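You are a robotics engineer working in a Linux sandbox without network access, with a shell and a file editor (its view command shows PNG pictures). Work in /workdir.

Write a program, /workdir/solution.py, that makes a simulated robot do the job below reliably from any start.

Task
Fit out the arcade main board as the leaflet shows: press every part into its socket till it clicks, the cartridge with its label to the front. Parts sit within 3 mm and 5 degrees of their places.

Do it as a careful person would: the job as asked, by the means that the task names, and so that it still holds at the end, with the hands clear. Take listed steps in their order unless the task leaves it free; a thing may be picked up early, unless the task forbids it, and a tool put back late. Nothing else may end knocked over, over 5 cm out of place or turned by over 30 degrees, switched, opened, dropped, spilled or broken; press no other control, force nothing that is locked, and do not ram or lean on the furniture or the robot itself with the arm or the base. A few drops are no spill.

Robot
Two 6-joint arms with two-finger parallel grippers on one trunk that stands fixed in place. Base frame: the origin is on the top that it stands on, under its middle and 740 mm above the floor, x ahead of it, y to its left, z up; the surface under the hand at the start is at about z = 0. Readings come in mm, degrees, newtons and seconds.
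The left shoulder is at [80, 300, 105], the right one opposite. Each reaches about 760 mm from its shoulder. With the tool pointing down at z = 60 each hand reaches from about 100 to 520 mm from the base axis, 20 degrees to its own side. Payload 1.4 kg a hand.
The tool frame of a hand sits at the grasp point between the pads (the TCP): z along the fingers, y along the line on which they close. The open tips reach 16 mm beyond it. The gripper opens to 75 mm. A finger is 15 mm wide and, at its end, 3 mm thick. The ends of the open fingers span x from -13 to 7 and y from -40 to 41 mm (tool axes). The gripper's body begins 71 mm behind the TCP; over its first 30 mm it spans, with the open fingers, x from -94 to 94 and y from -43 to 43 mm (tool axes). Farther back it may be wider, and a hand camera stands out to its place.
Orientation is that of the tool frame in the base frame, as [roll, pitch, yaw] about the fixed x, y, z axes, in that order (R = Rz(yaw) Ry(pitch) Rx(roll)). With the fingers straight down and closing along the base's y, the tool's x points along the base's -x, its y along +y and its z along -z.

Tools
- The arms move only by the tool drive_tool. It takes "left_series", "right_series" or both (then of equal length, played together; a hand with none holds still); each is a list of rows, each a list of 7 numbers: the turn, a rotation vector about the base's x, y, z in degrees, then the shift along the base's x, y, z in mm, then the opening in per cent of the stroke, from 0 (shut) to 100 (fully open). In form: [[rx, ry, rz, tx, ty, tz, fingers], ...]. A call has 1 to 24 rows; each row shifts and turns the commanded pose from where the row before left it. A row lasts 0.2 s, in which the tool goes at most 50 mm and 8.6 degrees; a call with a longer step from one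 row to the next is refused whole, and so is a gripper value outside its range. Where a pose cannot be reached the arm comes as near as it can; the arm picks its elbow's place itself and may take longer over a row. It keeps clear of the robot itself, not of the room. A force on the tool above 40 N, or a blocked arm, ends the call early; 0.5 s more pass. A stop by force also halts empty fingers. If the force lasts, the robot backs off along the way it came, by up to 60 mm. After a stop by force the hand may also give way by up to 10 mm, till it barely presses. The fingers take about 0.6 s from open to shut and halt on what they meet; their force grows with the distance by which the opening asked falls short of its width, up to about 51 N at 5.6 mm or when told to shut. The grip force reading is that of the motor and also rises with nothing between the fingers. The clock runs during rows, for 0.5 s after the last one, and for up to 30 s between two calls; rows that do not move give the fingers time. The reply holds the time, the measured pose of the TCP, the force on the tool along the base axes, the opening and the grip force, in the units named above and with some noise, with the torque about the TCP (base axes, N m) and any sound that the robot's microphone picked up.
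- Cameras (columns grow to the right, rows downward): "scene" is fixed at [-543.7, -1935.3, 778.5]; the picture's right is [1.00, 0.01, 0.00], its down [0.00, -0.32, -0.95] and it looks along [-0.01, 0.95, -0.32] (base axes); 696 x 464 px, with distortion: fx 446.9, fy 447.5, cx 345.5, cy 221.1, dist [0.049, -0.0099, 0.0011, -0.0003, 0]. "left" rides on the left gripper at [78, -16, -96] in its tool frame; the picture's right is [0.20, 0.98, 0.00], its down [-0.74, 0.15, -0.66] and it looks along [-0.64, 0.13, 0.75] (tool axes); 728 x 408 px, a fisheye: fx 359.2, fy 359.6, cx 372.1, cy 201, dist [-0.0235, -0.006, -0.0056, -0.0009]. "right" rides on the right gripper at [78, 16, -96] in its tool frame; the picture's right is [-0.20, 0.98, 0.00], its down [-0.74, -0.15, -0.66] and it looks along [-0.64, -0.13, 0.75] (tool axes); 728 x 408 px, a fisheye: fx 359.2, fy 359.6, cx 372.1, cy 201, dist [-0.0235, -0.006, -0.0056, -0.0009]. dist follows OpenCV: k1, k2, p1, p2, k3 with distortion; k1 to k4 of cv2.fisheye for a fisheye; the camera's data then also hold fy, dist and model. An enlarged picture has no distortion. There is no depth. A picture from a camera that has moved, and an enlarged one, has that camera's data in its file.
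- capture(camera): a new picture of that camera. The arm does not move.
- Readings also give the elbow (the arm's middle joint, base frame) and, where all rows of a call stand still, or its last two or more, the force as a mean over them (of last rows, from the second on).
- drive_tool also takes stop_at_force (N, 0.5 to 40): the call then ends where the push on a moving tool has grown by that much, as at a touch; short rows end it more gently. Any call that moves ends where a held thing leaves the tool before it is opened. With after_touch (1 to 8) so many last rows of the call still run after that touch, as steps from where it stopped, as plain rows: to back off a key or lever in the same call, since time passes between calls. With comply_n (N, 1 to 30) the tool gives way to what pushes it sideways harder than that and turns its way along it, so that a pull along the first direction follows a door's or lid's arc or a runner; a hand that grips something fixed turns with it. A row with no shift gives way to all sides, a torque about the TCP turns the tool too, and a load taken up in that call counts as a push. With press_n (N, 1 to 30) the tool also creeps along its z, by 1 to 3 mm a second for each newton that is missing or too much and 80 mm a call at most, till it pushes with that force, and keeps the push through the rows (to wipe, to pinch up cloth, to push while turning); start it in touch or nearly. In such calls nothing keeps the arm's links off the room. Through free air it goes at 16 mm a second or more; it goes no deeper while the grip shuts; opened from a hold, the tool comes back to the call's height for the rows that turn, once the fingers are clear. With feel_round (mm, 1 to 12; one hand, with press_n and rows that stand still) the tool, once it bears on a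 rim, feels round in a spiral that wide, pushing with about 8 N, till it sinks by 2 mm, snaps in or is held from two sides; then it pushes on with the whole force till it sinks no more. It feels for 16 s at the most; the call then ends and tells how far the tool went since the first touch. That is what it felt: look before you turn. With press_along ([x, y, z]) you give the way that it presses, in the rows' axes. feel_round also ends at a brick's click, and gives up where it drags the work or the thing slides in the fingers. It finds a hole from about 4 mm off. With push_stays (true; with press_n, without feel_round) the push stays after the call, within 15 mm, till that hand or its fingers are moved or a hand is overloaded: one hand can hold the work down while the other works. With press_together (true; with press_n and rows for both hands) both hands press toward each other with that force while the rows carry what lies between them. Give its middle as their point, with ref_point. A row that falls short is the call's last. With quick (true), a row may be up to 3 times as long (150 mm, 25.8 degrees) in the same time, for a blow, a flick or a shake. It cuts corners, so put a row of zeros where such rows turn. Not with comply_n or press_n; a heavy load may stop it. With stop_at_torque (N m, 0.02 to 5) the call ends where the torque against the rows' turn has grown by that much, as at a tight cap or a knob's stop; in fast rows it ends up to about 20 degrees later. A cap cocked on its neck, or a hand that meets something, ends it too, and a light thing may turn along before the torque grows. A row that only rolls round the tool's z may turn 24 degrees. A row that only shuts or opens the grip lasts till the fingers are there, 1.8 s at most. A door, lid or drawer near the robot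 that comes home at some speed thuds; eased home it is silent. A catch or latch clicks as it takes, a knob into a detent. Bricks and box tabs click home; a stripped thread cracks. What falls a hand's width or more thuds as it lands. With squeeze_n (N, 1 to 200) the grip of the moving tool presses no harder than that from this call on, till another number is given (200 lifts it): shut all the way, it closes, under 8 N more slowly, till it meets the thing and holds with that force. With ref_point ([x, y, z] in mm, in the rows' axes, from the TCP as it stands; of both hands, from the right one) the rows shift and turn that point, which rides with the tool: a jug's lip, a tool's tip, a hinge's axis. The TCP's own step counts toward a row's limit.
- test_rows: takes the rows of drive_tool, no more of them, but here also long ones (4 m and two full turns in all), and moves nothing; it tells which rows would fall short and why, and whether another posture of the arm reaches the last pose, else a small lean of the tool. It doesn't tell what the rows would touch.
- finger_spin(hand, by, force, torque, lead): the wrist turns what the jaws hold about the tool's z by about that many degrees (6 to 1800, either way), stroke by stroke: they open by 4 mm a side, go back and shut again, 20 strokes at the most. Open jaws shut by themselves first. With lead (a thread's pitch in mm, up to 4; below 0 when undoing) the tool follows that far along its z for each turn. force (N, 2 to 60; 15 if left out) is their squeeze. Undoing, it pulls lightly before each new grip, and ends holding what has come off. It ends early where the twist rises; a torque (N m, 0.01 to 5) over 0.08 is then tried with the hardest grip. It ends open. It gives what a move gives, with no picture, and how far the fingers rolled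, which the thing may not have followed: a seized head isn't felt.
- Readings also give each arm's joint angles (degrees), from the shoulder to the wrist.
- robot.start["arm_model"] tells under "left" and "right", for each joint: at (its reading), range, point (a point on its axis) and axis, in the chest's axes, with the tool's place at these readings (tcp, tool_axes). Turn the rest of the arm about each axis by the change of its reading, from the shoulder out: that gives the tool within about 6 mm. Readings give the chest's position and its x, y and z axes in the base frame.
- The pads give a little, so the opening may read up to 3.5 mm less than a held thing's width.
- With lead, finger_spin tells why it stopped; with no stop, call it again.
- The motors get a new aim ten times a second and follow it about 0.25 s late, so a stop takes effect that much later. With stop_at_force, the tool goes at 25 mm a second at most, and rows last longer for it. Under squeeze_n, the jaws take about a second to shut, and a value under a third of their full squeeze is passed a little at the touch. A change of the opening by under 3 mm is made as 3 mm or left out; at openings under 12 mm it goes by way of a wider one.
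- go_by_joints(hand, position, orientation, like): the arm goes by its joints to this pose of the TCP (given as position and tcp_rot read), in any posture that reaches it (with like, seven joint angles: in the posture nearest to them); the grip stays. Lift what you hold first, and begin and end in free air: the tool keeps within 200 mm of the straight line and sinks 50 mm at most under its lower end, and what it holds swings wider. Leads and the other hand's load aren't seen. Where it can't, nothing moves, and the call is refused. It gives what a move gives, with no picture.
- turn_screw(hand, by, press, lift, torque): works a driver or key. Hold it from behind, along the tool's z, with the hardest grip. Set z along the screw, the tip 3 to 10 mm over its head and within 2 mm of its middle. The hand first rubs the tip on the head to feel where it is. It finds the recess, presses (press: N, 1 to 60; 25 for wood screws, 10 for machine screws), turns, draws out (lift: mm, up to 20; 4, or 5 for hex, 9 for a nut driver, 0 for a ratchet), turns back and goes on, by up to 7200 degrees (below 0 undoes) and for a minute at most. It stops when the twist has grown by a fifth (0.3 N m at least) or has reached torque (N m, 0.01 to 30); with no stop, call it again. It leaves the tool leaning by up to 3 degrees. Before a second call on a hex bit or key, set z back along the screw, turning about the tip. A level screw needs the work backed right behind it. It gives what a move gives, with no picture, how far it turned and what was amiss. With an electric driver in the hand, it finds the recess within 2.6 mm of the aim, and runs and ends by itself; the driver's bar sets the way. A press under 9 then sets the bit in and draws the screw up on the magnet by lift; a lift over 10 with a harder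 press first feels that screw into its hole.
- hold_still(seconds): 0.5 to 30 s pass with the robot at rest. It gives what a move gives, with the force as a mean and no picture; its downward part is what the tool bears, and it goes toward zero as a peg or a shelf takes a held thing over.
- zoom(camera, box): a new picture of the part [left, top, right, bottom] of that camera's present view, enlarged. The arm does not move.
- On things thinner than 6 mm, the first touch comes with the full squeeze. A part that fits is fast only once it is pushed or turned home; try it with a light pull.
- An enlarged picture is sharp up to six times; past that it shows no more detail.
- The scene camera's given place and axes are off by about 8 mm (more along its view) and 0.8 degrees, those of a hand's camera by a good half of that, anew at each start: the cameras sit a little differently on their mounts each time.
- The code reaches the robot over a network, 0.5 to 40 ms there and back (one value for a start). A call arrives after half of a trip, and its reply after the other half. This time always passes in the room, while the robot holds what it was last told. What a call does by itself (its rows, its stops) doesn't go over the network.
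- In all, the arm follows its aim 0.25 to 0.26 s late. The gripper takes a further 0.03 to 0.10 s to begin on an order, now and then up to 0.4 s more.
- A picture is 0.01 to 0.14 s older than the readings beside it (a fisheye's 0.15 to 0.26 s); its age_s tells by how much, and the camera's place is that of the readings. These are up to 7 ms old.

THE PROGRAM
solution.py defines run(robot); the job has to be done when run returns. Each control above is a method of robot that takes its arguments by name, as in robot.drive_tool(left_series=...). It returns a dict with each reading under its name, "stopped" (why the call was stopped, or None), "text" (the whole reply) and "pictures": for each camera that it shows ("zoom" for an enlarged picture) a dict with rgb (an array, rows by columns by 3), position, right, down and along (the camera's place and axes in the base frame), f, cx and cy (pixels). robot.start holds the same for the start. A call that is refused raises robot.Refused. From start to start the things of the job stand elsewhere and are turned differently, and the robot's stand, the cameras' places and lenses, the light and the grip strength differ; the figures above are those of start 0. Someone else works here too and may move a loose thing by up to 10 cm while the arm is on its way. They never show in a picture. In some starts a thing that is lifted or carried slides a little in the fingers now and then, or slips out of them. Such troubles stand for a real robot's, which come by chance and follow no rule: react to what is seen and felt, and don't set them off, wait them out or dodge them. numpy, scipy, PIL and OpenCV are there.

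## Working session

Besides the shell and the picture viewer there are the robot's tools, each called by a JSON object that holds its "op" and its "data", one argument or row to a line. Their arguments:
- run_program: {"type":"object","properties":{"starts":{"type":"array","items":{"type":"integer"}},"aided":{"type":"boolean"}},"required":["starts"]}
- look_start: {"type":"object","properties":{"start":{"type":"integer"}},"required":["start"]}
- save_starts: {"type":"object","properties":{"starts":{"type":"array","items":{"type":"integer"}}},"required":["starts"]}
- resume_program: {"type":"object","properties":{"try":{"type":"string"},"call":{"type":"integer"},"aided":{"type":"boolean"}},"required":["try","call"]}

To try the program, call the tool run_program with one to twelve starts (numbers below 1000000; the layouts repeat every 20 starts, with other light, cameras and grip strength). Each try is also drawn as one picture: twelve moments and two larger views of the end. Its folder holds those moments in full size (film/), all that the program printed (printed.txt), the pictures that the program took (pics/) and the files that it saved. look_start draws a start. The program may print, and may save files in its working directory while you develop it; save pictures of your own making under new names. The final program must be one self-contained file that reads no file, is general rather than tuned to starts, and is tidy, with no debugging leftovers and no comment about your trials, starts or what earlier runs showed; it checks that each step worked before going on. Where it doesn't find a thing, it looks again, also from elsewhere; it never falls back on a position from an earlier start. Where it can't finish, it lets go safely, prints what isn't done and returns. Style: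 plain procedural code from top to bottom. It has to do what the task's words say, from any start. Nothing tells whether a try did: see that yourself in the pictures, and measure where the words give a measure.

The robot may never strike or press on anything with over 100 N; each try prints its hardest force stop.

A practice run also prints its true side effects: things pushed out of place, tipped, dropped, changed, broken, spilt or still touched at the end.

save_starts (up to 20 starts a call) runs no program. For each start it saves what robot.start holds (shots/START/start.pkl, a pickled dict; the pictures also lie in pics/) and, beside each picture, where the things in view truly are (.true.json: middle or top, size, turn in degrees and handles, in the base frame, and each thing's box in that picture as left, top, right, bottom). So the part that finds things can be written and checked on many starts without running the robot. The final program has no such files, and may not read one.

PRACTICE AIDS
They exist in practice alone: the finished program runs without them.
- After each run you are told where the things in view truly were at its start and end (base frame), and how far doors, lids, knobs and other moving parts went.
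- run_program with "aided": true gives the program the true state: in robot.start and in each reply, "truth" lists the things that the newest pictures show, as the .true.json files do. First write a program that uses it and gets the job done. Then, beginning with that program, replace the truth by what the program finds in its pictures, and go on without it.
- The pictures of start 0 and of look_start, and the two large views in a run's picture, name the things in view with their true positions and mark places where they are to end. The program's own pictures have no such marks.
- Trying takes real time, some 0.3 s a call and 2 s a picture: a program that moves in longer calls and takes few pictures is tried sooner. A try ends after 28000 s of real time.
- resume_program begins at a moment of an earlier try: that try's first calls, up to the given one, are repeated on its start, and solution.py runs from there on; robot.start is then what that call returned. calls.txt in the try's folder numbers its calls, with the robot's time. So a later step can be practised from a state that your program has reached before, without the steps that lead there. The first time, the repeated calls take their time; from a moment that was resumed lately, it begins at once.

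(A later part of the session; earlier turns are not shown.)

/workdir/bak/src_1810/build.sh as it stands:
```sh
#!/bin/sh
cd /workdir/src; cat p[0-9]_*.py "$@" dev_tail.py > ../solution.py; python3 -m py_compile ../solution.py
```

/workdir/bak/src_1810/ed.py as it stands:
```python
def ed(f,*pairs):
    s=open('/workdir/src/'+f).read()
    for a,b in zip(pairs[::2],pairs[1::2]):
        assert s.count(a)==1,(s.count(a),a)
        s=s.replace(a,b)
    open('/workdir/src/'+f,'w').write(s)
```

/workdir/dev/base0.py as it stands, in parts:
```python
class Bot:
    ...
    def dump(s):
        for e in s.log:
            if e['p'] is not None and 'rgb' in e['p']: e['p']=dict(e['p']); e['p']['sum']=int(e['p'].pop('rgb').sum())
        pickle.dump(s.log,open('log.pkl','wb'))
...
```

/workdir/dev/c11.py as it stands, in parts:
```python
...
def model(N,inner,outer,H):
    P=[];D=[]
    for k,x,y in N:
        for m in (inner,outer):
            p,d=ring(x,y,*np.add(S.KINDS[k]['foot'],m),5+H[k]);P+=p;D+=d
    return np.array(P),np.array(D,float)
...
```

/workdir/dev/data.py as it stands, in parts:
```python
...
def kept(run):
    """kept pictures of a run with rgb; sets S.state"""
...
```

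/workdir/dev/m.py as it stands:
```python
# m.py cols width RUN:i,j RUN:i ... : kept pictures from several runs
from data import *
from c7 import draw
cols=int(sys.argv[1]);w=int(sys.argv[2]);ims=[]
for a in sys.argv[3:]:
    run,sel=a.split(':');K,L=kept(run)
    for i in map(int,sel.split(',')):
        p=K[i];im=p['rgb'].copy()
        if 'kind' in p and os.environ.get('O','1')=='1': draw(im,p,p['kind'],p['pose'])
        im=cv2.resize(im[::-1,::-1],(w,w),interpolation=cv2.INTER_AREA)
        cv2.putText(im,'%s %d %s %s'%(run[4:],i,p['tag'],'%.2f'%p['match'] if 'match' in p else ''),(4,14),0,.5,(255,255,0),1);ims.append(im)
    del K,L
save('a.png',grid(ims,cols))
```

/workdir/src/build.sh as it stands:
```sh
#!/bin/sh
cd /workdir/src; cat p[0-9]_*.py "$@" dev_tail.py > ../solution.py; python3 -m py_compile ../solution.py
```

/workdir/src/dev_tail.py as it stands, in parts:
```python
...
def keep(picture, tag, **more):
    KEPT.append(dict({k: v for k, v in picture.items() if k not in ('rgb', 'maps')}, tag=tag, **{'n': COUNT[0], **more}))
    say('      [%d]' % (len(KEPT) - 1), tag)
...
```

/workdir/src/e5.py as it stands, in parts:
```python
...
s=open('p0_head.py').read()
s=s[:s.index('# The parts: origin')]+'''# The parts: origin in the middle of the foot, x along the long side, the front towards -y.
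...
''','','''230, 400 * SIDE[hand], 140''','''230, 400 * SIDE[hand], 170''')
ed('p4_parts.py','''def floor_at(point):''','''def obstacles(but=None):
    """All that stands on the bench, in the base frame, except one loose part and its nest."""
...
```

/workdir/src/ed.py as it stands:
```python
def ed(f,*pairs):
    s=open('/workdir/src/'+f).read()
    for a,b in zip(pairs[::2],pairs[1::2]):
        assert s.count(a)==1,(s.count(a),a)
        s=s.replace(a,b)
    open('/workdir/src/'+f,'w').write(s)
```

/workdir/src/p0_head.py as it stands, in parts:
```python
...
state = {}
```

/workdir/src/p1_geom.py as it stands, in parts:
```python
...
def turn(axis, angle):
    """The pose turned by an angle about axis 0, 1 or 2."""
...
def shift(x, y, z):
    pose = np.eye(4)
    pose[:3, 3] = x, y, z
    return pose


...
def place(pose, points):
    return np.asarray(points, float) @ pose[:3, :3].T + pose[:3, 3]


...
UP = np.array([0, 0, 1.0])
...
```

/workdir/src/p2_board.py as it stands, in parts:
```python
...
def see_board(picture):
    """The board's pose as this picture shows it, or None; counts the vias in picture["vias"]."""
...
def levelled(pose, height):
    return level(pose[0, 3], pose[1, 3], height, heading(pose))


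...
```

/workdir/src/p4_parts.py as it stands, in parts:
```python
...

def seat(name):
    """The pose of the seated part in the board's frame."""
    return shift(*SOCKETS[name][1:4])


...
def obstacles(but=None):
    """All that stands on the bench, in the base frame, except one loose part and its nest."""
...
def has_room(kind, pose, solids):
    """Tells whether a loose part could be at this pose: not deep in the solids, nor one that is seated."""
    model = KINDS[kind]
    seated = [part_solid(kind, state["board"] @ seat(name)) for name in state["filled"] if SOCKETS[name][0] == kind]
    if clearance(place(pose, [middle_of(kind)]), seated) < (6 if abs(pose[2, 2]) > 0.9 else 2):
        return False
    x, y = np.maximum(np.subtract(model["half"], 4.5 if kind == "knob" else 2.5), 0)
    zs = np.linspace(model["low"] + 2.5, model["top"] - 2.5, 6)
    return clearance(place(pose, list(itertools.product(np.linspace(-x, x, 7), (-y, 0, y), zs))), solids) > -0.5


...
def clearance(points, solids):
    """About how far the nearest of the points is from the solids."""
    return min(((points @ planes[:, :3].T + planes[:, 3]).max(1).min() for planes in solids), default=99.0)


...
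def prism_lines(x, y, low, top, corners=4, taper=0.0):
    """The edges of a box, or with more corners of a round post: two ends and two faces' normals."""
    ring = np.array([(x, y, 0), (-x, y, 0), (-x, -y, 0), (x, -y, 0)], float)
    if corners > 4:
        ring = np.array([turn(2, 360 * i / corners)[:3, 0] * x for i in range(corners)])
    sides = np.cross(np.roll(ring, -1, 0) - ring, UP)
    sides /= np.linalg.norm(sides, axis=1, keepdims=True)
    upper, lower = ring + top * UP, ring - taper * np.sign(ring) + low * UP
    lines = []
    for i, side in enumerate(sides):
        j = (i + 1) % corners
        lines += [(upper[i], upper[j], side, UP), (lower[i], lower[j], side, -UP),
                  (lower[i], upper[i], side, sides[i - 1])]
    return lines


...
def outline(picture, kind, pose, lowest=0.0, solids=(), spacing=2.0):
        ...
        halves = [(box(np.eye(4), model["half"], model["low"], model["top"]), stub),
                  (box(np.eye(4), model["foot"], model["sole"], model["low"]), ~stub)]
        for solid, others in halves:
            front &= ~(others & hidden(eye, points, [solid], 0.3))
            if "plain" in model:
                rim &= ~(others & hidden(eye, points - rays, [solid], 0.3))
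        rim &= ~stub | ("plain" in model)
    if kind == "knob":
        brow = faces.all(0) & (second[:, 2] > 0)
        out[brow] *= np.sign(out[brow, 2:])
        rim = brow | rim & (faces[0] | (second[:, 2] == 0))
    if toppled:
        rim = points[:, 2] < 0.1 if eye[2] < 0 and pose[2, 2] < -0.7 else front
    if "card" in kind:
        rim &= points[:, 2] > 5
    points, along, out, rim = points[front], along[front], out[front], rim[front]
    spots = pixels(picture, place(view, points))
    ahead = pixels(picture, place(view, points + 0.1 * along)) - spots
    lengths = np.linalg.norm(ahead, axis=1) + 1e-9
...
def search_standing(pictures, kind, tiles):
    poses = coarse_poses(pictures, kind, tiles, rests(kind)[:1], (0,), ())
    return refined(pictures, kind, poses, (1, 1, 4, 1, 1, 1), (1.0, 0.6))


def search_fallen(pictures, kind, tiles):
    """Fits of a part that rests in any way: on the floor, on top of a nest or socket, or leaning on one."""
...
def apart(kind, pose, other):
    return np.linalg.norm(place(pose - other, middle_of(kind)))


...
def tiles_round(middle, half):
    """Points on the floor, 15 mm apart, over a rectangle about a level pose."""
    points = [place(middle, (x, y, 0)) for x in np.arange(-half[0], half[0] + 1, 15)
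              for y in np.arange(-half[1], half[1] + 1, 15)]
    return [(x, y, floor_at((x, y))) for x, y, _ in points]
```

{"op": "run_program", "data": {
  "starts": [0,6,14,12]
}}

```text
start 0: the program ran to its end; ended at 3119 s after 978 calls; force stops 0; side effects: none; picture: runs/037_start0/film.png
truly, at the start (base frame, mm): arcade main board middle [408.0, -53.0, 16.0], turned -89.0 degrees; volume knob middle [420.0, -393.0, 14.0], turned -90.0 degrees; large heat sink middle [325.0, 143.0, 17.0], turned -90.0 degrees; memory card middle [436.0, 221.0, 21.0], turned -90.0 degrees; memory card middle [380.0, 221.0, 21.0], turned -90.0 degrees; sound card middle [320.0, 227.0, 23.0], turned -90.0 degrees; blue relay middle [310.0, -297.0, 20.0], turned -90.0 degrees; blue relay middle [310.0, -345.0, 20.0], turned -90.0 degrees; blue relay middle [310.0, -393.0, 20.0], turned -90.0 degrees; red fuse middle [358.0, -345.0, 16.0], turned -90.0 degrees; orange fuse middle [358.0, -297.0, 16.0], turned -90.0 degrees; terminal plug middle [420.0, -297.0, 17.0], turned -90.0 degrees; terminal plug middle [420.0, -345.0, 17.0], turned -90.0 degrees; wireless dongle middle [358.0, -393.0, 23.0], turned -90.0 degrees; game cartridge middle [415.0, 140.0, 36.0], turned -90.0 degrees; component tray middle [370.0, -345.0, 7.0], turned -90.0 degrees
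truly, at the end (base frame, mm): arcade main board middle [225.0, -57.0, 16.0], turned -89.0 degrees; volume knob middle [172.0, -238.0, 10.0], turned -117.0 degrees; large heat sink middle [222.0, -47.0, 28.0], turned -90.0 degrees; memory card middle [436.0, 221.0, 21.0], turned -90.0 degrees; memory card middle [380.0, 221.0, 21.0], turned -90.0 degrees; sound card middle [320.0, 227.0, 23.0], turned -90.0 degrees; blue relay middle [170.0, 41.0, 31.0], turned -89.0 degrees; blue relay middle [310.0, -345.0, 20.0], turned -90.0 degrees; blue relay middle [360.0, -127.0, 9.0], turned -62.0 degrees; red fuse middle [358.0, -345.0, 16.0], turned -90.0 degrees; orange fuse middle [169.0, -103.0, 26.0], turned -90.0 degrees; terminal plug middle [390.0, -277.0, 12.0], turned -97.0 degrees; terminal plug middle [282.0, -152.0, 27.0], turned -89.0 degrees; wireless dongle middle [200.0, -152.0, 34.0], turned 91.0 degrees; game cartridge middle [415.0, 140.0, 36.0], turned -90.0 degrees; yellow t-shirt middle [349.0, 417.0, 32.0], its own corners (two of the hem, then the upper outer ends) [[345.0, 496.0, 1.0], [353.0, 424.0, 1.0], [251.0, 368.0, 1.0], [426.0, 472.0, 1.0]], the middle of its top edge [327.0, 333.0, 5.0], 20% lying open
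DROP CPU 0.52 [283.  28. 118.] call 103
FAILED CPU held ['left'] call 106
CPU OK call 150
DROP USB 0.01 [ 348. -398.  124.] call 163
FAILED USB held ['right'] call 166
USB OK call 257
DROP KEYS 0.16 [ 403. -281.  115.] call 270
FAILED KEYS held ['right'] call 273
KEYS OK call 309
DROP K1 0.73 [284. -61. 128.] call 321
FAILED K1 held ['right'] call 324
K1 OK call 370
DROP VOL 0.86 [ 189. -151.  115.] call 384
FAILED VOL held ['right'] call 387
FAILED VOL held ['right'] call 557
FAILED VOL held [] call 901
VOL NOT call 909
DROP 5 A 0.65 [ 252. -148.  117.] call 920
FAILED 5 A held ['right'] call 923
5 A OK call 975
Not done: sound card in SOUND, memory card in RAM 2, memory card in RAM 1, cartridge in GAME, plug in STICK, relay in K2, relay in K3, knob in VOL, red fuse in 10 A
pecks VOL:0/22- VOL:1/22- VOL:2/22- VOL:3/6- VOL:4/22- VOL:5/22- 5 A:0/6- 5 A:1/22 | slips 9 stops 3 calls 978 pics 345

start 6: the program ran to its end; ended at 2927 s after 968 calls; force stops 0; side effects: none; picture: runs/037_start6/film.png
truly, at the start (base frame, mm): arcade main board middle [376.0, -30.0, 16.0], turned 83.0 degrees; volume knob middle [420.0, -343.0, 14.0], turned -90.0 degrees; large heat sink middle [324.0, 197.0, 17.0], turned -88.0 degrees; memory card middle [433.0, 278.0, 21.0], turned -88.0 degrees; memory card middle [377.0, 277.0, 21.0], turned -88.0 degrees; sound card middle [317.0, 281.0, 23.0], turned -88.0 degrees; blue relay middle [310.0, -247.0, 20.0], turned -90.0 degrees; blue relay middle [310.0, -295.0, 20.0], turned -90.0 degrees; blue relay middle [310.0, -343.0, 20.0], turned -90.0 degrees; red fuse middle [370.0, -300.0, 16.0], turned -54.0 degrees; orange fuse middle [337.0, -286.0, 16.0], turned -80.0 degrees; terminal plug middle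 [374.0, -244.0, 17.0], turned -169.0 degrees; terminal plug middle [420.0, -295.0, 17.0], turned -90.0 degrees; wireless dongle middle [358.0, -343.0, 23.0], turned -90.0 degrees; game cartridge middle [414.0, 197.0, 36.0], turned -88.0 degrees; component tray middle [370.0, -295.0, 7.0], turned -90.0 degrees
truly, at the end (base frame, mm): arcade main board middle [226.0, -33.0, 16.0], turned 80.0 degrees; volume knob middle [383.0, -67.0, 9.0], turned 110.0 degrees; large heat sink middle [227.0, -43.0, 28.0], turned -100.0 degrees; memory card middle [433.0, 278.0, 21.0], turned -88.0 degrees; memory card middle [377.0, 277.0, 21.0], turned -88.0 degrees; sound card middle [317.0, 281.0, 23.0], turned -88.0 degrees; blue relay middle [377.0, -197.0, 9.0], turned -85.0 degrees; blue relay middle [310.0, -295.0, 20.0], turned -90.0 degrees; blue relay middle [261.0, -139.0, 31.0], turned -100.0 degrees; red fuse middle [376.0, -297.0, 8.0], turned -37.0 degrees; orange fuse middle [289.0, 3.0, 26.0], turned -101.0 degrees; terminal plug middle [188.0, 72.0, 27.0], turned -100.0 degrees; terminal plug middle [402.0, -244.0, 18.0], turned -125.0 degrees; wireless dongle middle [386.0, -263.0, 9.0], turned -53.0 degrees; game cartridge middle [414.0, 197.0, 36.0], turned -88.0 degrees; yellow t-shirt middle [349.0, 467.0, 32.0], its own corners (two of the hem, then the upper outer ends) [[345.0, 546.0, 1.0], [353.0, 474.0, 1.0], [251.0, 418.0, 1.0], [426.0, 522.0, 1.0]], the middle of its top edge [327.0, 383.0, 5.0], 20% lying open
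DROP CPU 0.16 [328. 170. 117.] call 101
FAILED CPU held ['left'] call 104
FAILED CPU held ['left'] call 147
CPU OK call 193
DROP USB 0.12 [ 368. -304.  125.] call 206
FAILED USB held ['right'] call 210
FAILED USB held [] call 227
FAILED USB held ['left'] call 260
FAILED USB held ['right'] call 292
FAILED USB held ['right'] call 406
USB NOT call 417
DROP KEYS 0.13 [ 414. -253.  119.] call 428
FAILED KEYS held ['right'] call 432
KEYS OK call 473
DROP K1 0.44 [ 286. -195.  120.] call 485
FAILED K1 held ['right'] call 488
K1 OK call 526
DROP VOL 0.74 [359. -40. 110.] call 538
FAILED VOL held ['right'] call 541
FAILED VOL held [] call 576
FAILED VOL held ['right'] call 774
FAILED VOL held [] call 804
FAILED VOL held [] call 855
FAILED VOL held ['right'] call 884
FAILED VOL held [] call 905
VOL NOT call 912
DROP 5 A 0.9 [303. -24. 120.] call 923
FAILED 5 A held ['right'] call 926
5 A OK call 965
Not done: sound card in SOUND, memory card in RAM 2, memory card in RAM 1, cartridge in GAME, dongle in USB, plug in STICK, relay in K2, relay in K3, knob in VOL, red fuse in 10 A
pecks VOL:0/6- VOL:1/22- VOL:2/6- VOL:3/6- VOL:4/22- VOL:5/6- VOL:6/6- VOL:7/22- VOL:8/6- VOL:9/6- | slips 12 stops 7 calls 968 pics 312

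start 14: the program ran to its end; ended at 2814 s after 792 calls; force stops 0; side effects: none; picture: runs/037_start14/film.png
truly, at the start (base frame, mm): arcade main board middle [352.0, -16.0, 16.0], turned -78.0 degrees; volume knob middle [420.0, -343.0, 14.0], turned -90.0 degrees; large heat sink middle [325.0, 193.0, 17.0], turned -90.0 degrees; memory card middle [436.0, 271.0, 21.0], turned -90.0 degrees; memory card middle [380.0, 271.0, 21.0], turned -90.0 degrees; sound card middle [320.0, 277.0, 23.0], turned -90.0 degrees; blue relay middle [310.0, -247.0, 20.0], turned -90.0 degrees; blue relay middle [310.0, -295.0, 20.0], turned -90.0 degrees; blue relay middle [310.0, -343.0, 20.0], turned -90.0 degrees; red fuse middle [386.0, -354.0, 16.0], turned 103.0 degrees; orange fuse middle [358.0, -247.0, 16.0], turned -90.0 degrees; terminal plug middle [398.0, -245.0, 17.0], turned -17.0 degrees; terminal plug middle [404.0, -313.0, 17.0], turned 1.0 degrees; wireless dongle middle [358.0, -343.0, 23.0], turned -90.0 degrees; game cartridge middle [415.0, 190.0, 36.0], turned -90.0 degrees; component tray middle [370.0, -295.0, 7.0], turned -90.0 degrees
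truly, at the end (base frame, mm): arcade main board middle [352.0, -15.0, 16.0], turned -78.0 degrees; volume knob middle [338.0, -148.0, 23.0], turned 4.0 degrees; large heat sink middle [347.0, -6.0, 28.0], turned -78.0 degrees; memory card middle [436.0, 271.0, 21.0], turned -90.0 degrees; memory card middle [380.0, 271.0, 21.0], turned -90.0 degrees; sound card middle [320.0, 277.0, 23.0], turned -90.0 degrees; blue relay middle [329.0, -172.0, 11.0], turned -86.0 degrees; blue relay middle [279.0, 69.0, 31.0], turned -78.0 degrees; blue relay middle [310.0, -343.0, 20.0], turned -90.0 degrees; red fuse middle [386.0, -354.0, 16.0], turned 103.0 degrees; orange fuse middle [307.0, -72.0, 26.0], turned -78.0 degrees; terminal plug middle [427.0, -98.0, 27.0], turned -78.0 degrees; terminal plug middle [404.0, -313.0, 17.0], turned 1.0 degrees; wireless dongle middle [346.0, -115.0, 33.0], turned -77.0 degrees; game cartridge middle [415.0, 190.0, 36.0], turned -90.0 degrees; yellow t-shirt middle [349.0, 467.0, 32.0], its own corners (two of the hem, then the upper outer ends) [[345.0, 546.0, 1.0], [353.0, 474.0, 1.0], [251.0, 418.0, 1.0], [426.0, 522.0, 1.0]], the middle of its top edge [327.0, 383.0, 5.0], 20% lying open
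DROP CPU 0.82 [346.  27. 119.] call 71
FAILED CPU held ['left'] call 74
FAILED CPU held [] call 98
FAILED CPU held ['right'] call 141
CPU OK call 211
DROP USB 0.59 [ 365. -199.  125.] call 224
FAILED USB held ['right'] call 227
USB OK call 291
DROP KEYS 0.9 [ 418. -100.  117.] call 304
FAILED KEYS held ['right'] call 307
KEYS OK call 344
DROP K1 0.17 [ 322. -203.  129.] call 355
FAILED K1 held ['right'] call 358
K1 OK call 400
DROP VOL 0.86 [ 320. -142.  111.] call 415
FAILED VOL held ['right'] call 418
FAILED VOL held [] call 557
VOL NOT call 707
DROP 5 A 0.55 [ 343. -154.  117.] call 718
FAILED 5 A held ['right'] call 721
5 A OK call 789
Not done: sound card in SOUND, memory card in RAM 2, memory card in RAM 1, cartridge in GAME, plug in STICK, relay in K2, relay in K3, knob in VOL, red fuse in 10 A
pecks  | slips 3 stops 0 calls 792 pics 281

start 12: the program ran to its end; ended at 3410 s after 886 calls; force stops 0; side effects: none; picture: runs/037_start12/film.png
truly, at the start (base frame, mm): arcade main board middle [240.0, 17.0, 16.0], turned -94.0 degrees; volume knob middle [320.0, -293.0, 14.0], turned -90.0 degrees; large heat sink middle [225.0, 243.0, 17.0], turned -90.0 degrees; memory card middle [336.0, 321.0, 21.0], turned -90.0 degrees; memory card middle [280.0, 321.0, 21.0], turned -90.0 degrees; sound card middle [220.0, 327.0, 23.0], turned -90.0 degrees; blue relay middle [242.0, -252.0, 20.0], turned -98.0 degrees; blue relay middle [210.0, -293.0, 20.0], turned -90.0 degrees; red fuse middle [286.0, -215.0, 16.0], turned 80.0 degrees; orange fuse middle [258.0, -197.0, 16.0], turned -90.0 degrees; terminal plug middle [320.0, -197.0, 17.0], turned -90.0 degrees; terminal plug middle [320.0, -245.0, 17.0], turned -90.0 degrees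; wireless dongle middle [258.0, -293.0, 23.0], turned -90.0 degrees; game cartridge middle [315.0, 240.0, 36.0], turned -90.0 degrees; card tray middle [270.0, 285.0, 7.0], turned -90.0 degrees; component tray middle [270.0, -245.0, 7.0], turned -90.0 degrees
truly, at the end (base frame, mm): arcade main board middle [240.0, 17.0, 16.0], turned -94.0 degrees; volume knob middle [210.0, -246.0, 19.0], turned -101.0 degrees; large heat sink middle [237.0, 27.0, 28.0], turned 86.0 degrees; memory card middle [336.0, 321.0, 21.0], turned -90.0 degrees; memory card middle [280.0, 321.0, 21.0], turned -90.0 degrees; sound card middle [220.0, 327.0, 23.0], turned -90.0 degrees; blue relay middle [251.0, -55.0, 29.0], turned -93.0 degrees; blue relay middle [193.0, 118.0, 30.0], turned -94.0 degrees; blue relay middle [210.0, -293.0, 20.0], turned -90.0 degrees; red fuse middle [286.0, -215.0, 16.0], turned 80.0 degrees; orange fuse middle [181.0, -25.0, 26.0], turned -94.0 degrees; terminal plug middle [289.0, -83.0, 27.0], turned -94.0 degrees; terminal plug middle [320.0, -245.0, 17.0], turned -89.0 degrees; wireless dongle middle [207.0, -77.0, 33.0], turned -93.0 degrees; game cartridge middle [314.0, 240.0, 36.0], turned -90.0 degrees; yellow t-shirt middle [249.0, 517.0, 32.0], its own corners (two of the hem, then the upper outer ends) [[245.0, 596.0, 1.0], [253.0, 524.0, 1.0], [151.0, 468.0, 1.0], [326.0, 572.0, 1.0]], the middle of its top edge [227.0, 433.0, 5.0], 20% lying open
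DROP CPU 0.47 [235. 155. 130.] call 71
FAILED CPU held ['left'] call 74
FAILED CPU held [] call 161
CPU OK call 225
DROP USB 0.16 [ 249. -272.  127.] call 236
FAILED USB held ['right'] call 239
USB OK call 294
DROP KEYS 0.01 [ 307. -243.  115.] call 306
FAILED KEYS held ['right'] call 309
KEYS OK call 345
DROP K1 0.53 [229. -37. 158.] call 356
FAILED K1 held ['right'] call 359
K1 OK call 402
DROP VOL 0.19 [ 292. -239.  110.] call 414
FAILED VOL held ['right'] call 418
VOL NOT call 801
DROP 5 A 0.25 [ 236. -153.  121.] call 812
FAILED 5 A held ['right'] call 815
5 A OK call 883
Not done: sound card in SOUND, memory card in RAM 2, memory card in RAM 1, cartridge in GAME, plug in STICK, relay in K2, relay in K3, knob in VOL, red fuse in 10 A
pecks  | slips 4 stops 0 calls 886 pics 317
```

```bash
cd /workdir/dev; for s in 0 6 14 12; do echo "=== $s"; awk '/^DROP VOL/{on=1} /^5 A /{on=0} on' ../runs/037_start$s/debug.txt | grep -av "way \|hover\|  down\|push \|lifted\|heard\|nested\|front \|fits.*\[\]\|fits [^k]\|found [^k]\|^tray\|tray by\|miss\|rest " | sed -e 's/^ *//' -e 's/  */ /g' -e 's/\[ /[/g' -e 's/^fits knob \[\([0-9.]*\).*/f\1/' -e 's/^\(standing\|held\|offered\) \([0-9.]*\).*/\1 \2/' | awk '/^\[[0-9]+\] /{n=$1;next} {printf "%s%s|", n, substr($0,1,60);n=""} END{print ""}' | cut -c1-1500; done
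```

```text
=== 0
DROP VOL 0.86 [189. -151. 115.] call 384|FAILED VOL|[99]f0.48|found knob [170.3 -150.7 26.7] heading 90 tilt 92 |[102]f0.46|found knob [170.7 -150.3 25.9] heading 86 tilt 83 |VOL 165 ('VOL', 'right', 1, -20) FIRST call 404|meeting 14|[103]standing 0.37|[104]standing 0.36|[105]standing 0.34|[106]standing 0.34|[107]held 0.41|[108]held 0.41|[109]offered 0.31|[110]offered 0.49|[111]offered 0.50|[112]offered 0.49|[113]held 0.60|[115]held 0.58|[117]held 0.63|[121]held 0.50|[128]held 0.39|[135]held 0.49|[142]held 0.60|[149]held 0.52|[154]held 0.41|[155]DRIVE astray [0.1 0.1 -0.7 -3.7 1.7 -0.5]|DRIVE astray [-0.5 -0.1 0.5 3.9 -1.3 0.9]|FAILED VOL|DRIVE ["right hand out of reach, approached as far as the ar|[158]f0.42|found knob [76.1 -273.8 21.9] heading 90 tilt 112 |[161]f0.45|found knob [314.6 -306.4 15.2] heading 90 tilt 91 |[164]f0.38|[167]f0.49|[170]f0.51|[173]f0.43|[176]f0.5|[179]f0.43|[182]f0.54|found knob [296.1 -395.1 15.9] heading 4 tilt 93 |[185]f0.45|[188]f0.44|[191]f0.51|[194]f0.38|[197]f0.52|[200]f0.51|[203]f0.52|[206]f0.54|[209]f0.61|found knob [161.4 -1. 32.6] heading 85 tilt 115 |[211]f0.67|[214]f0.45|[217]f0.52|[220]f0.39|[223]f0.52|[226]f0.54|[229]f0.52|[232]f0.44|[235]f0.64|[238]f0.39|found knob [404.4 -351.9 18.2] heading 89 tilt 101 |[241]f0.32|[244]f0.45|[247]f0.5|[250]f0.39|[253]f0.48|[256]f0.52|[259]f0.52|[262]f0.52|[265]f0.63|[268]f0.38|[271]f0.43|found knob [413.8 -294.9 7.5] heading -0 tilt 10 |VOL 24 ('VOL', 'right', 3, 10) call 893|[272]standing 0.28|[27
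=== 6
DROP VOL 0.74 [359. -40. 110.] call 538|FAILED VOL|[147]f0.51|found knob [264.5 -63.9 26. ] heading 81 tilt 89 |[150]f0.53|found knob [272.8 -68.7 36.1] heading 76 tilt 164 |VOL 100 ('VOL', 'left', 2, 0) FIRST call 563|meeting 54|[151]standing 0.33|[152]standing 0.32|[153]standing 0.31|[154]standing 0.31|[155]standing 0.31|bad width 0.0|FAILED VOL|[158]f0.55|found knob [357.5 -37.8 10.2] heading 128 tilt 91 |[161]f0.37|found knob [371.7 -24.7 10.1] heading -50 tilt 90 |VOL 122 ('VOL', 'right', 1, 0) FIRST call 591|meeting 22|[162]standing 0.42|[163]standing 0.53|[164]standing 0.57|[165]held 0.58|[166]held 0.49|[167]offered 0.61|[168]offered 0.54|[169]offered 0.47|[170]offered 0.53|[171]held 0.59|[173]held 0.60|[175]held 0.57|[182]held 0.47|[186]held 0.44|[193]held 0.50|[198]held 0.50|[202]held 0.45|[206]held 0.51|[211]held 0.45|[216]held 0.48|[223]held 0.44|[227]FAILED VOL|[230]f0.19|f0.4|found knob [381.4 23.5 20.5] heading 149 tilt 147 |[233]f0.42|found knob [382.4 24.9 18.2] heading 52 tilt 179 |VOL 101 ('VOL', 'left', 3, 0) FIRST call 798|meeting 66|[234]standing 0.27|FAILED VOL|[237]f0.2|f0.43|found knob [381.6 24.9 19.9] heading 57 tilt 166 |[240]f0.43|found knob [385.4 21. 8. ] heading 46 tilt 53 |VOL 1000 None call 822|LAY ANEW right [385. -70. 8.]|[241]standing 0.37|[242]standing 0.45|[243]standing 0.37|[244]held 0.28|[247]f0.39|found knob [381.8 -71.8 20.6] heading -1 tilt 153 |[250]f0.36|found knob [381.9 -71.6 18.4] heading 1 tilt 178 |VOL 108 ('VOL', 'left', 2, -
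=== 14
DROP VOL 0.86 [320. -142. 111.] call 415|FAILED VOL|[115]f0.58|found knob [331.5 -138.3 20.6] heading 42 tilt 28 |[118]f0.55|[121]f0.44|found knob [398.7 -296.7 14.8] heading 6 tilt 78 |[124]f0.33|[127]f0.46|[130]f0.43|[133]f0.56|[136]f0.48|found knob [311.3 -177.4 11.5] heading 86 tilt 95 |[139]f0.32|[142]f0.51|[145]f0.44|[148]f0.62|[151]f0.45|[154]f0.57|[157]f0.39|found knob [417.6 -231.9 7.9] heading -2 tilt 10 |VOL 5 ('VOL', 'right', 0, 0) call 554|[158]standing 0.19|FAILED VOL|[161]f0.35|[164]f0.47|found knob [283.4 -366.6 15.9] heading 3 tilt 93 |[167]f0.31|[170]f0.46|[173]f0.45|[176]f0.38|[179]f0.38|[182]f0.49|[185]f0.4|found knob [299.4 -296.2 15.2] heading 91 tilt 91 |[188]f0.4|[191]f0.48|[194]f0.49|[197]f0.37|[200]f0.38|[203]f0.44|[206]f0.41|found knob [344.2 -301.5 24.9] heading -180 tilt 136 |[209]f0.3|
=== 12
DROP VOL 0.19 [292. -239. 110.] call 414|FAILED VOL|[118]f0.3|[121]f0.5|[124]f0.54|found knob [188.9 -185.6 15.8] heading 2 tilt 93 |[127]f0.43|[130]f0.46|[133]f0.54|[136]f0.44|[139]f0.47|[142]f0.44|[145]f0.64|[148]f0.41|[151]f0.34|[154]f0.36|found knob [312.2 110. 25.9] heading 92 tilt 84 |[157]f0.34|[160]f0.47|[163]f0.54|[166]f0.45|found knob [296.4 -181.9 16.7] heading 1 tilt 96 |[169]f0.35|[172]f0.48|[175]f0.58|[178]f0.45|[181]f0.39|[184]f0.41|[187]f0.67|[190]f0.39|[193]f0.33|[196]f0.36|[199]f0.35|found knob [240.2 -249.9 24.9] heading 91 tilt 166 |[202]f0.29|[205]f0.49|[208]f0.53|[211]f0.44|[214]f0.42|[217]f0.43|[220]f0.62|[223]f0.43|found knob [393.9 -135.6 17.7] heading 86 tilt 68 |[226]f0.42|found knob [403.3 -130. 17.3] heading -8 tilt 90 |VOL 1000 None call 773|[229]f0.4|found knob [403.3 -129.4 16.6] heading -7 tilt 90 |[232]f0.37|found knob [403.5 -130.5 16.7] heading -9 tilt 87 |VOL 1000 None call 787|[235]f0.43|found knob [403.5 -129.7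 17.2] heading -7 tilt 91 |[238]f0.34|
```

```bash
cd /workdir/dev; python3 m.py 5 336 037_start0:100,101,102,112,117 037_start6:159,160,161,170,175 037_start14:113,114,116,117,118; python3 - <<'E'
from data import *
K,L=kept('037_start12')
print([(i,k['tag']) for i,k in enumerate(K) if 115<i<125])
E
```

```text
[(116, 'look'), (117, 'look'), (118, 'look'), (119, 'tray'), (120, 'tray'), (121, 'tray'), (122, 'look'), (123, 'look'), (124, 'look')]
```

View /workdir/v/a.png

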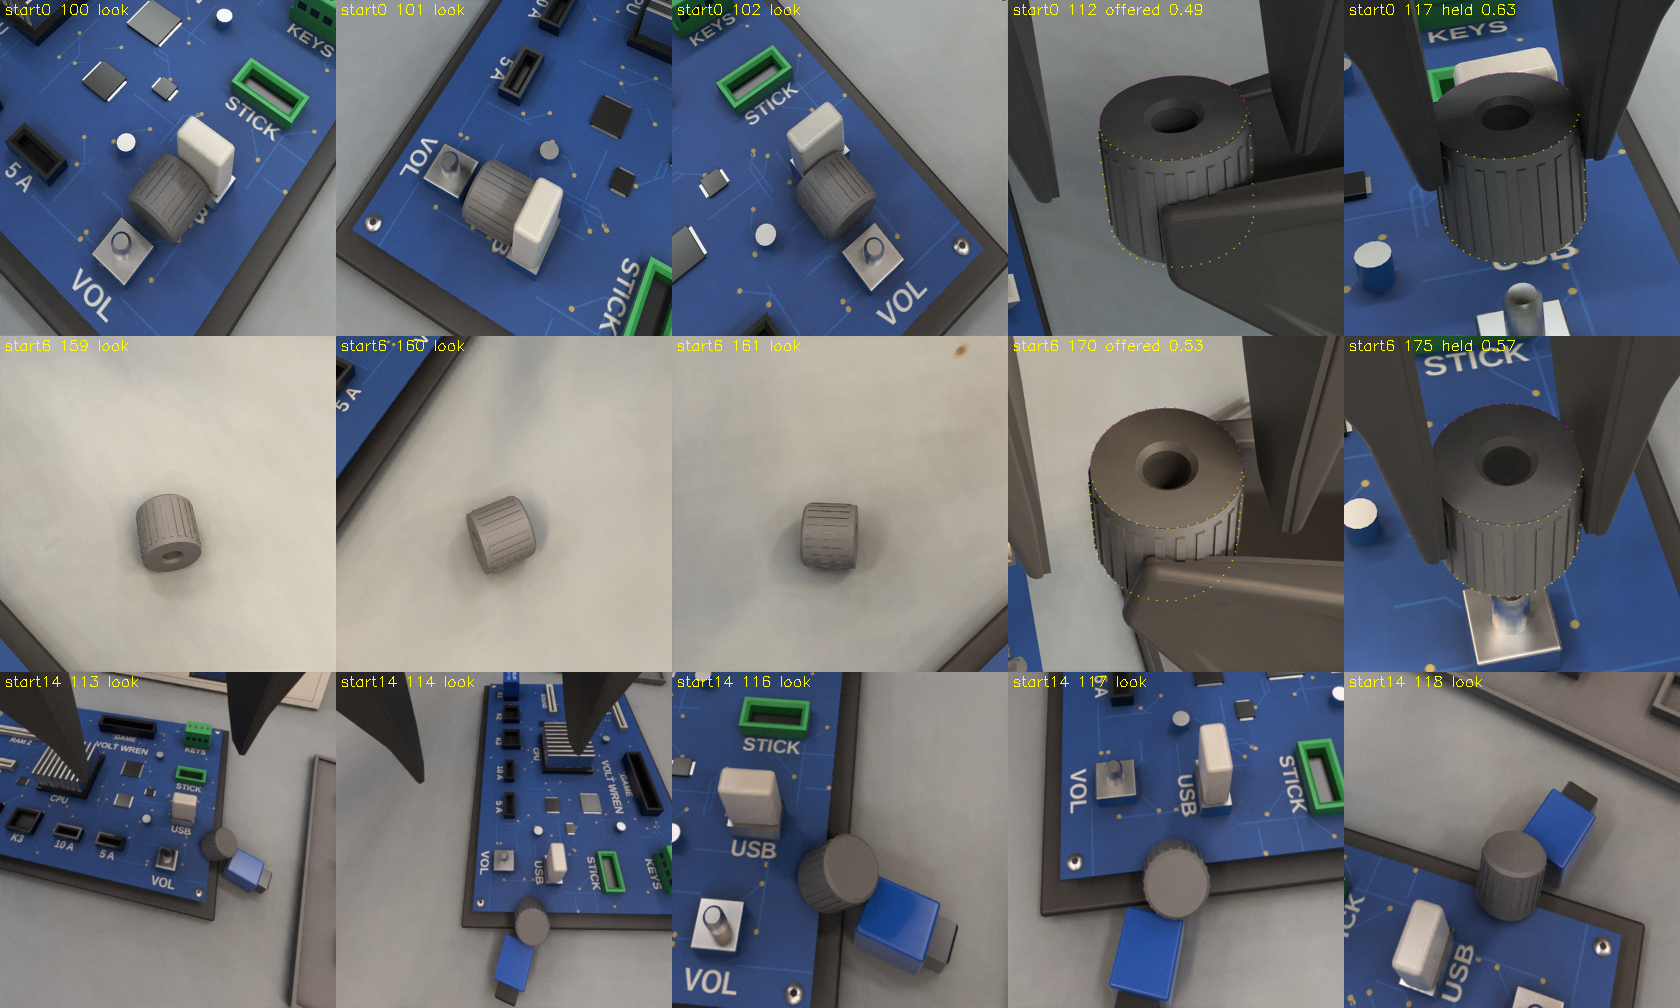

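```bash
cd /workdir/src; PYTHONPATH=. python3 - <<'E'
from ed import ed
ed('p4_parts.py',
'''    x, y = np.maximum(np.subtract(model["half"], 4.5 if kind == "knob" else 2.5), 0)
    zs = np.linspace(model["low"] + 2.5, model["top"] - 2.5, 6)
    return clearance(place(pose, list(itertools.product(np.linspace(-x, x, 7), (-y, 0, y), zs))), solids) > -0.5''',
'''    x, y = np.maximum(np.subtract(model["half"], 2.5), 0)
    section = list(itertools.product(np.linspace(-x, x, 7), (-y, 0, y)))
    if kind == "knob":
        section = [(0, 0), *ring(x, 0)[:, :2]]
    inside = [(*spot, z) for spot in section for z in np.linspace(model["low"] + 2.5, model["top"] - 2.5, 6)]
    return clearance(place(pose, inside), solids) > -0.5''',
'''def seat(name):''','''def ring(radius, height, count=24):
    angles = np.arange(count) * 2 * np.pi / count
    return np.c_[radius * np.cos(angles), radius * np.sin(angles), np.full(count, height)]


def seat(name):''',
'''    ring = np.array([(x, y, 0), (-x, y, 0), (-x, -y, 0), (x, -y, 0)], float)
    if corners > 4:
        ring = np.array([turn(2, 360 * i / corners)[:3, 0] * x for i in range(corners)])
    sides = np.cross(np.roll(ring, -1, 0) - ring, UP)
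    sides /= np.linalg.norm(sides, axis=1, keepdims=True)
    upper, lower = ring + top * UP, ring - taper * np.sign(ring) + low * UP''',
'''    plan = ring(x, 0, corners) if corners > 4 else np.array([(x, y, 0), (-x, y, 0), (-x, -y, 0), (x, -y, 0)], float)
    sides = np.cross(np.roll(plan, -1, 0) - plan, UP)
    sides /= np.linalg.norm(sides, axis=1, keepdims=True)
    upper, lower = plan + top * UP, plan - taper * np.sign(plan) + low * UP''',
'''        brow = faces.all(0) & (second[:, 2] > 0)
        out[brow] *= np.sign(out[brow, 2:])
''','''        brow = faces.all(0) & (second[:, 2] != 0)
        out[brow] *= np.sign(out[brow, 2:] * second[brow, 2:])
''')
E
./build.sh; cd ../dev; cat > kn1.py <<'E'
from data import *
import pickle,time
run=sys.argv[1];K,L=kept(run);st=pickle.loads(L['states']['VOL'][1]);S.state.update(st);S.state.update(tried=[],phantoms=[]);S.state.pop('edges',None)
S.state['parts']=[p for p in S.state['parts'] if p['kind']!='knob'];out={}
for a in sys.argv[2:]:
    i=int(a);V=[dict(k) for k in K[i:i+3]];rad=90 if V[0]['f']<900 else 15
    for v in V:
        b=S.see_board(v)
        if b is not None and v['vias']>6: S.state['board']=S.levelled(b,16)
    if V[0]['tag']=='tray': tiles=S.tiles_round(S.state['trays']['right'],(75,90))
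    else:
        mid=V[0]['middle'];tiles=[t for t in S.tiles_round(S.shift(*mid[:2],0),(rad,rad)) if np.hypot(t[0]-mid[0],t[1]-mid[1])<rad+8]
    fits=sorted(S.search_fallen(V,'knob',tiles)+S.search_standing(V,'knob',tiles),key=lambda f:-f[1]);keep=[]
    for p,m in fits:
        if m>0.28 and all(S.apart('knob',p,q)>6 for q,_,_ in keep): keep.append((p,m,S.has_room('knob',S.shift(0,0,2)@p,S.obstacles())))
    out[i]=keep,S.state['board'];print(run[4:],i,*['%s %.2f%s'%(S.place(p,(0,0,9)).round().astype(int).tolist(),m,'' if r else 'X') for p,m,r in keep[:5]])
pickle.dump(out,open('/tmp/kn_%s.pkl'%run,'wb'))
E
python3 - <<'E'
from data import *
for r,at in (('037_start0',(165,-235)),('037_start12',(203,-243))):
    K,L=kept(r);print(r,[(i,k['tag'][0],k['middle'][:2].round().tolist() if 'middle' in k else '') for i,k in enumerate(K) if i>115 and i<215 and k['tag'] in('look',) and np.hypot(*(k['middle'][:2]-at))<95][::3])
E
```

```text
037_start0 [(156, 'l', [178.0, -252.0]), (171, 'l', [238.0, -211.0]), (192, 'l', [239.0, -211.0])]
037_start12 [(125, 'l', [189.0, -195.0]), (137, 'l', [236.0, -230.0]), (179, 'l', [236.0, -230.0]), (200, 'l', [242.0, -250.0]), (212, 'l', [236.0, -230.0])]
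```

```bash
cd /workdir/src; wc -l *.py; diff -rq . ../bak/src_1810 | head; ls /workdir; ls /workdir/dev
```

```text
    35 dev_tail.py
    59 e1.py
   111 e2.py
   116 e3.py
   239 e4.py
   239 e5.py
   375 e6.py
   130 e7.py
     6 ed.py
   137 p0_head.py
   316 p1_geom.py
   273 p2_board.py
    43 p3_tray.py
   512 p4_parts.py
   252 p5_look.py
   329 p6_plan.py
   318 p7_work.py
   104 p9_run.py
    30 resume.py
    10 t_all.py
    55 t_dither.py
    98 t_drag.py
    27 t_drop.py
    27 t_drop2.py
    22 t_feel.py
    17 t_meet.py
    13 t_off.py
     8 t_one.py
    20 t_push.py
    26 t_scatter.py
    79 t_survey.py
  4026 total
Files ./p4_parts.py and ../bak/src_1810/p4_parts.py differ
__pycache__
bak
dev
pics
runs
shots
solution.py
src
start0
v
b1.py
b2.pkl
b2.py
b3.pkl
b3.py
b4.py
b5.py
base0.py
c1.py
c10.py
c11.py
c2.py
c3.py
c4.py
c5.py
c6.py
c7.py
c8.py
c9.py
calls.py
cv1.py
d1.py
d2.py
data.py
dbg.sh
dl.py
e2.py
e3.py
e4.py
explore1.py
f1.py
f2.py
f3.py
g1.py
g2.py
h1.py
h2.py
h3.py
h4.py
h5.py
h6.py
k.py
k1.py
kin.py
kin0.py
kn1.py
l6.pkl
lint.py
m.py
m1.py
m2.py
m3.py
m4.py
m5.py
m6.py
mem.py
mont.py
oldsol.py
p1.py
q1.py
q2.py
q3.py
q4.py
q5.py
r1.py
reach.py
sec.py
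sec.sh
st.py
t.py
vias.npy
vis.py
```

```bash
cd /workdir/src; diff -u ../bak/src_1810/p4_parts.py p4_parts.py; diff -u ../bak/src_1810/p5_look.py p5_look.py; diff -u ../bak/src_1810/p3_tray.py p3_tray.py;  diff -u ../bak/src_1810/p6_plan.py p6_plan.py; diff -u ../bak/src_1810/p7_work.py p7_work.py; diff -u ../bak/src_1810/p1_geom.py p1_geom.py; cat ../dev/kn1.py
```

```text
--- ../bak/src_1810/p4_parts.py	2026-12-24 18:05:33.831912679 +0000
+++ p4_parts.py	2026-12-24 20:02:18.754430430 +0000
@@ -18,6 +18,11 @@
     return np.array(list(itertools.product((-x, x), (-y, y), (0, KINDS[kind]["top"]))), float)
 
 
+def ring(radius, height, count=24):
+    angles = np.arange(count) * 2 * np.pi / count
+    return np.c_[radius * np.cos(angles), radius * np.sin(angles), np.full(count, height)]
+
+
 def seat(name):
     """The pose of the seated part in the board's frame."""
     return shift(*SOCKETS[name][1:4])
@@ -77,9 +82,12 @@
     seated = [part_solid(kind, state["board"] @ seat(name)) for name in state["filled"] if SOCKETS[name][0] == kind]
     if clearance(place(pose, [middle_of(kind)]), seated) < (6 if abs(pose[2, 2]) > 0.9 else 2):
         return False
-    x, y = np.maximum(np.subtract(model["half"], 4.5 if kind == "knob" else 2.5), 0)
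-    zs = np.linspace(model["low"] + 2.5, model["top"] - 2.5, 6)
-    return clearance(place(pose, list(itertools.product(np.linspace(-x, x, 7), (-y, 0, y), zs))), solids) > -0.5
+    x, y = np.maximum(np.subtract(model["half"], 2.5), 0)
+    section = list(itertools.product(np.linspace(-x, x, 7), (-y, 0, y)))
+    if kind == "knob":
+        section = [(0, 0), *ring(x, 0)[:, :2]]
+    inside = [(*spot, z) for spot in section for z in np.linspace(model["low"] + 2.5, model["top"] - 2.5, 6)]
+    return clearance(place(pose, inside), solids) > -0.5
 
 
 def floor_at(point):
@@ -194,12 +202,10 @@
 
 def prism_lines(x, y, low, top, corners=4, taper=0.0):
     """The edges of a box, or with more corners of a round post: two ends and two faces' normals."""
-    ring = np.array([(x, y, 0), (-x, y, 0), (-x, -y, 0), (x, -y, 0)], float)
-    if corners > 4:
-        ring = np.array([turn(2, 360 * i / corners)[:3, 0] * x for i in range(corners)])
-    sides = np.cross(np.roll(ring, -1, 0) - ring, UP)
+    plan = ring(x, 0, corners) if corners > 4 else np.array([(x, y, 0), (-x, y, 0), (-x, -y, 0), (x, -y, 0)], float)
+    sides = np.cross(np.roll(plan, -1, 0) - plan, UP)
     sides /= np.linalg.norm(sides, axis=1, keepdims=True)
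-    upper, lower = ring + top * UP, ring - taper * np.sign(ring) + low * UP
+    upper, lower = plan + top * UP, plan - taper * np.sign(plan) + low * UP
     lines = []
     for i, side in enumerate(sides):
         j = (i + 1) % corners
@@ -288,8 +294,8 @@
                 rim &= ~(others & hidden(eye, points - rays, [solid], 0.3))
         rim &= ~stub | ("plain" in model)
     if kind == "knob":
-        brow = faces.all(0) & (second[:, 2] > 0)
-        out[brow] *= np.sign(out[brow, 2:])
+        brow = faces.all(0) & (second[:, 2] != 0)
+        out[brow] *= np.sign(out[brow, 2:] * second[brow, 2:])
         rim = brow | rim & (faces[0] | (second[:, 2] == 0))
     if toppled:
         rim = points[:, 2] < 0.1 if eye[2] < 0 and pose[2, 2] < -0.7 else front
from data import *
import pickle,time
run=sys.argv[1];K,L=kept(run);st=pickle.loads(L['states']['VOL'][1]);S.state.update(st);S.state.update(tried=[],phantoms=[]);S.state.pop('edges',None)
S.state['parts']=[p for p in S.state['parts'] if p['kind']!='knob'];out={}
for a in sys.argv[2:]:
    i=int(a);V=[dict(k) for k in K[i:i+3]];rad=90 if V[0]['f']<900 else 15
    for v in V:
        b=S.see_board(v)
        if b is not None and v['vias']>6: S.state['board']=S.levelled(b,16)
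    if V[0]['tag']=='tray': tiles=S.tiles_round(S.state['trays']['right'],(75,90))
    else:
        mid=V[0]['middle'];tiles=[t for t in S.tiles_round(S.shift(*mid[:2],0),(rad,rad)) if np.hypot(t[0]-mid[0],t[1]-mid[1])<rad+8]
    fits=sorted(S.search_fallen(V,'knob',tiles)+S.search_standing(V,'knob',tiles),key=lambda f:-f[1]);keep=[]
    for p,m in fits:
        if m>0.28 and all(S.apart('knob',p,q)>6 for q,_,_ in keep): keep.append((p,m,S.has_room('knob',S.shift(0,0,2)@p,S.obstacles())))
    out[i]=keep,S.state['board'];print(run[4:],i,*['%s %.2f%s'%(S.place(p,(0,0,9)).round().astype(int).tolist(),m,'' if r else 'X') for p,m,r in keep[:5]])
pickle.dump(out,open('/tmp/kn_%s.pkl'%run,'wb'))
```

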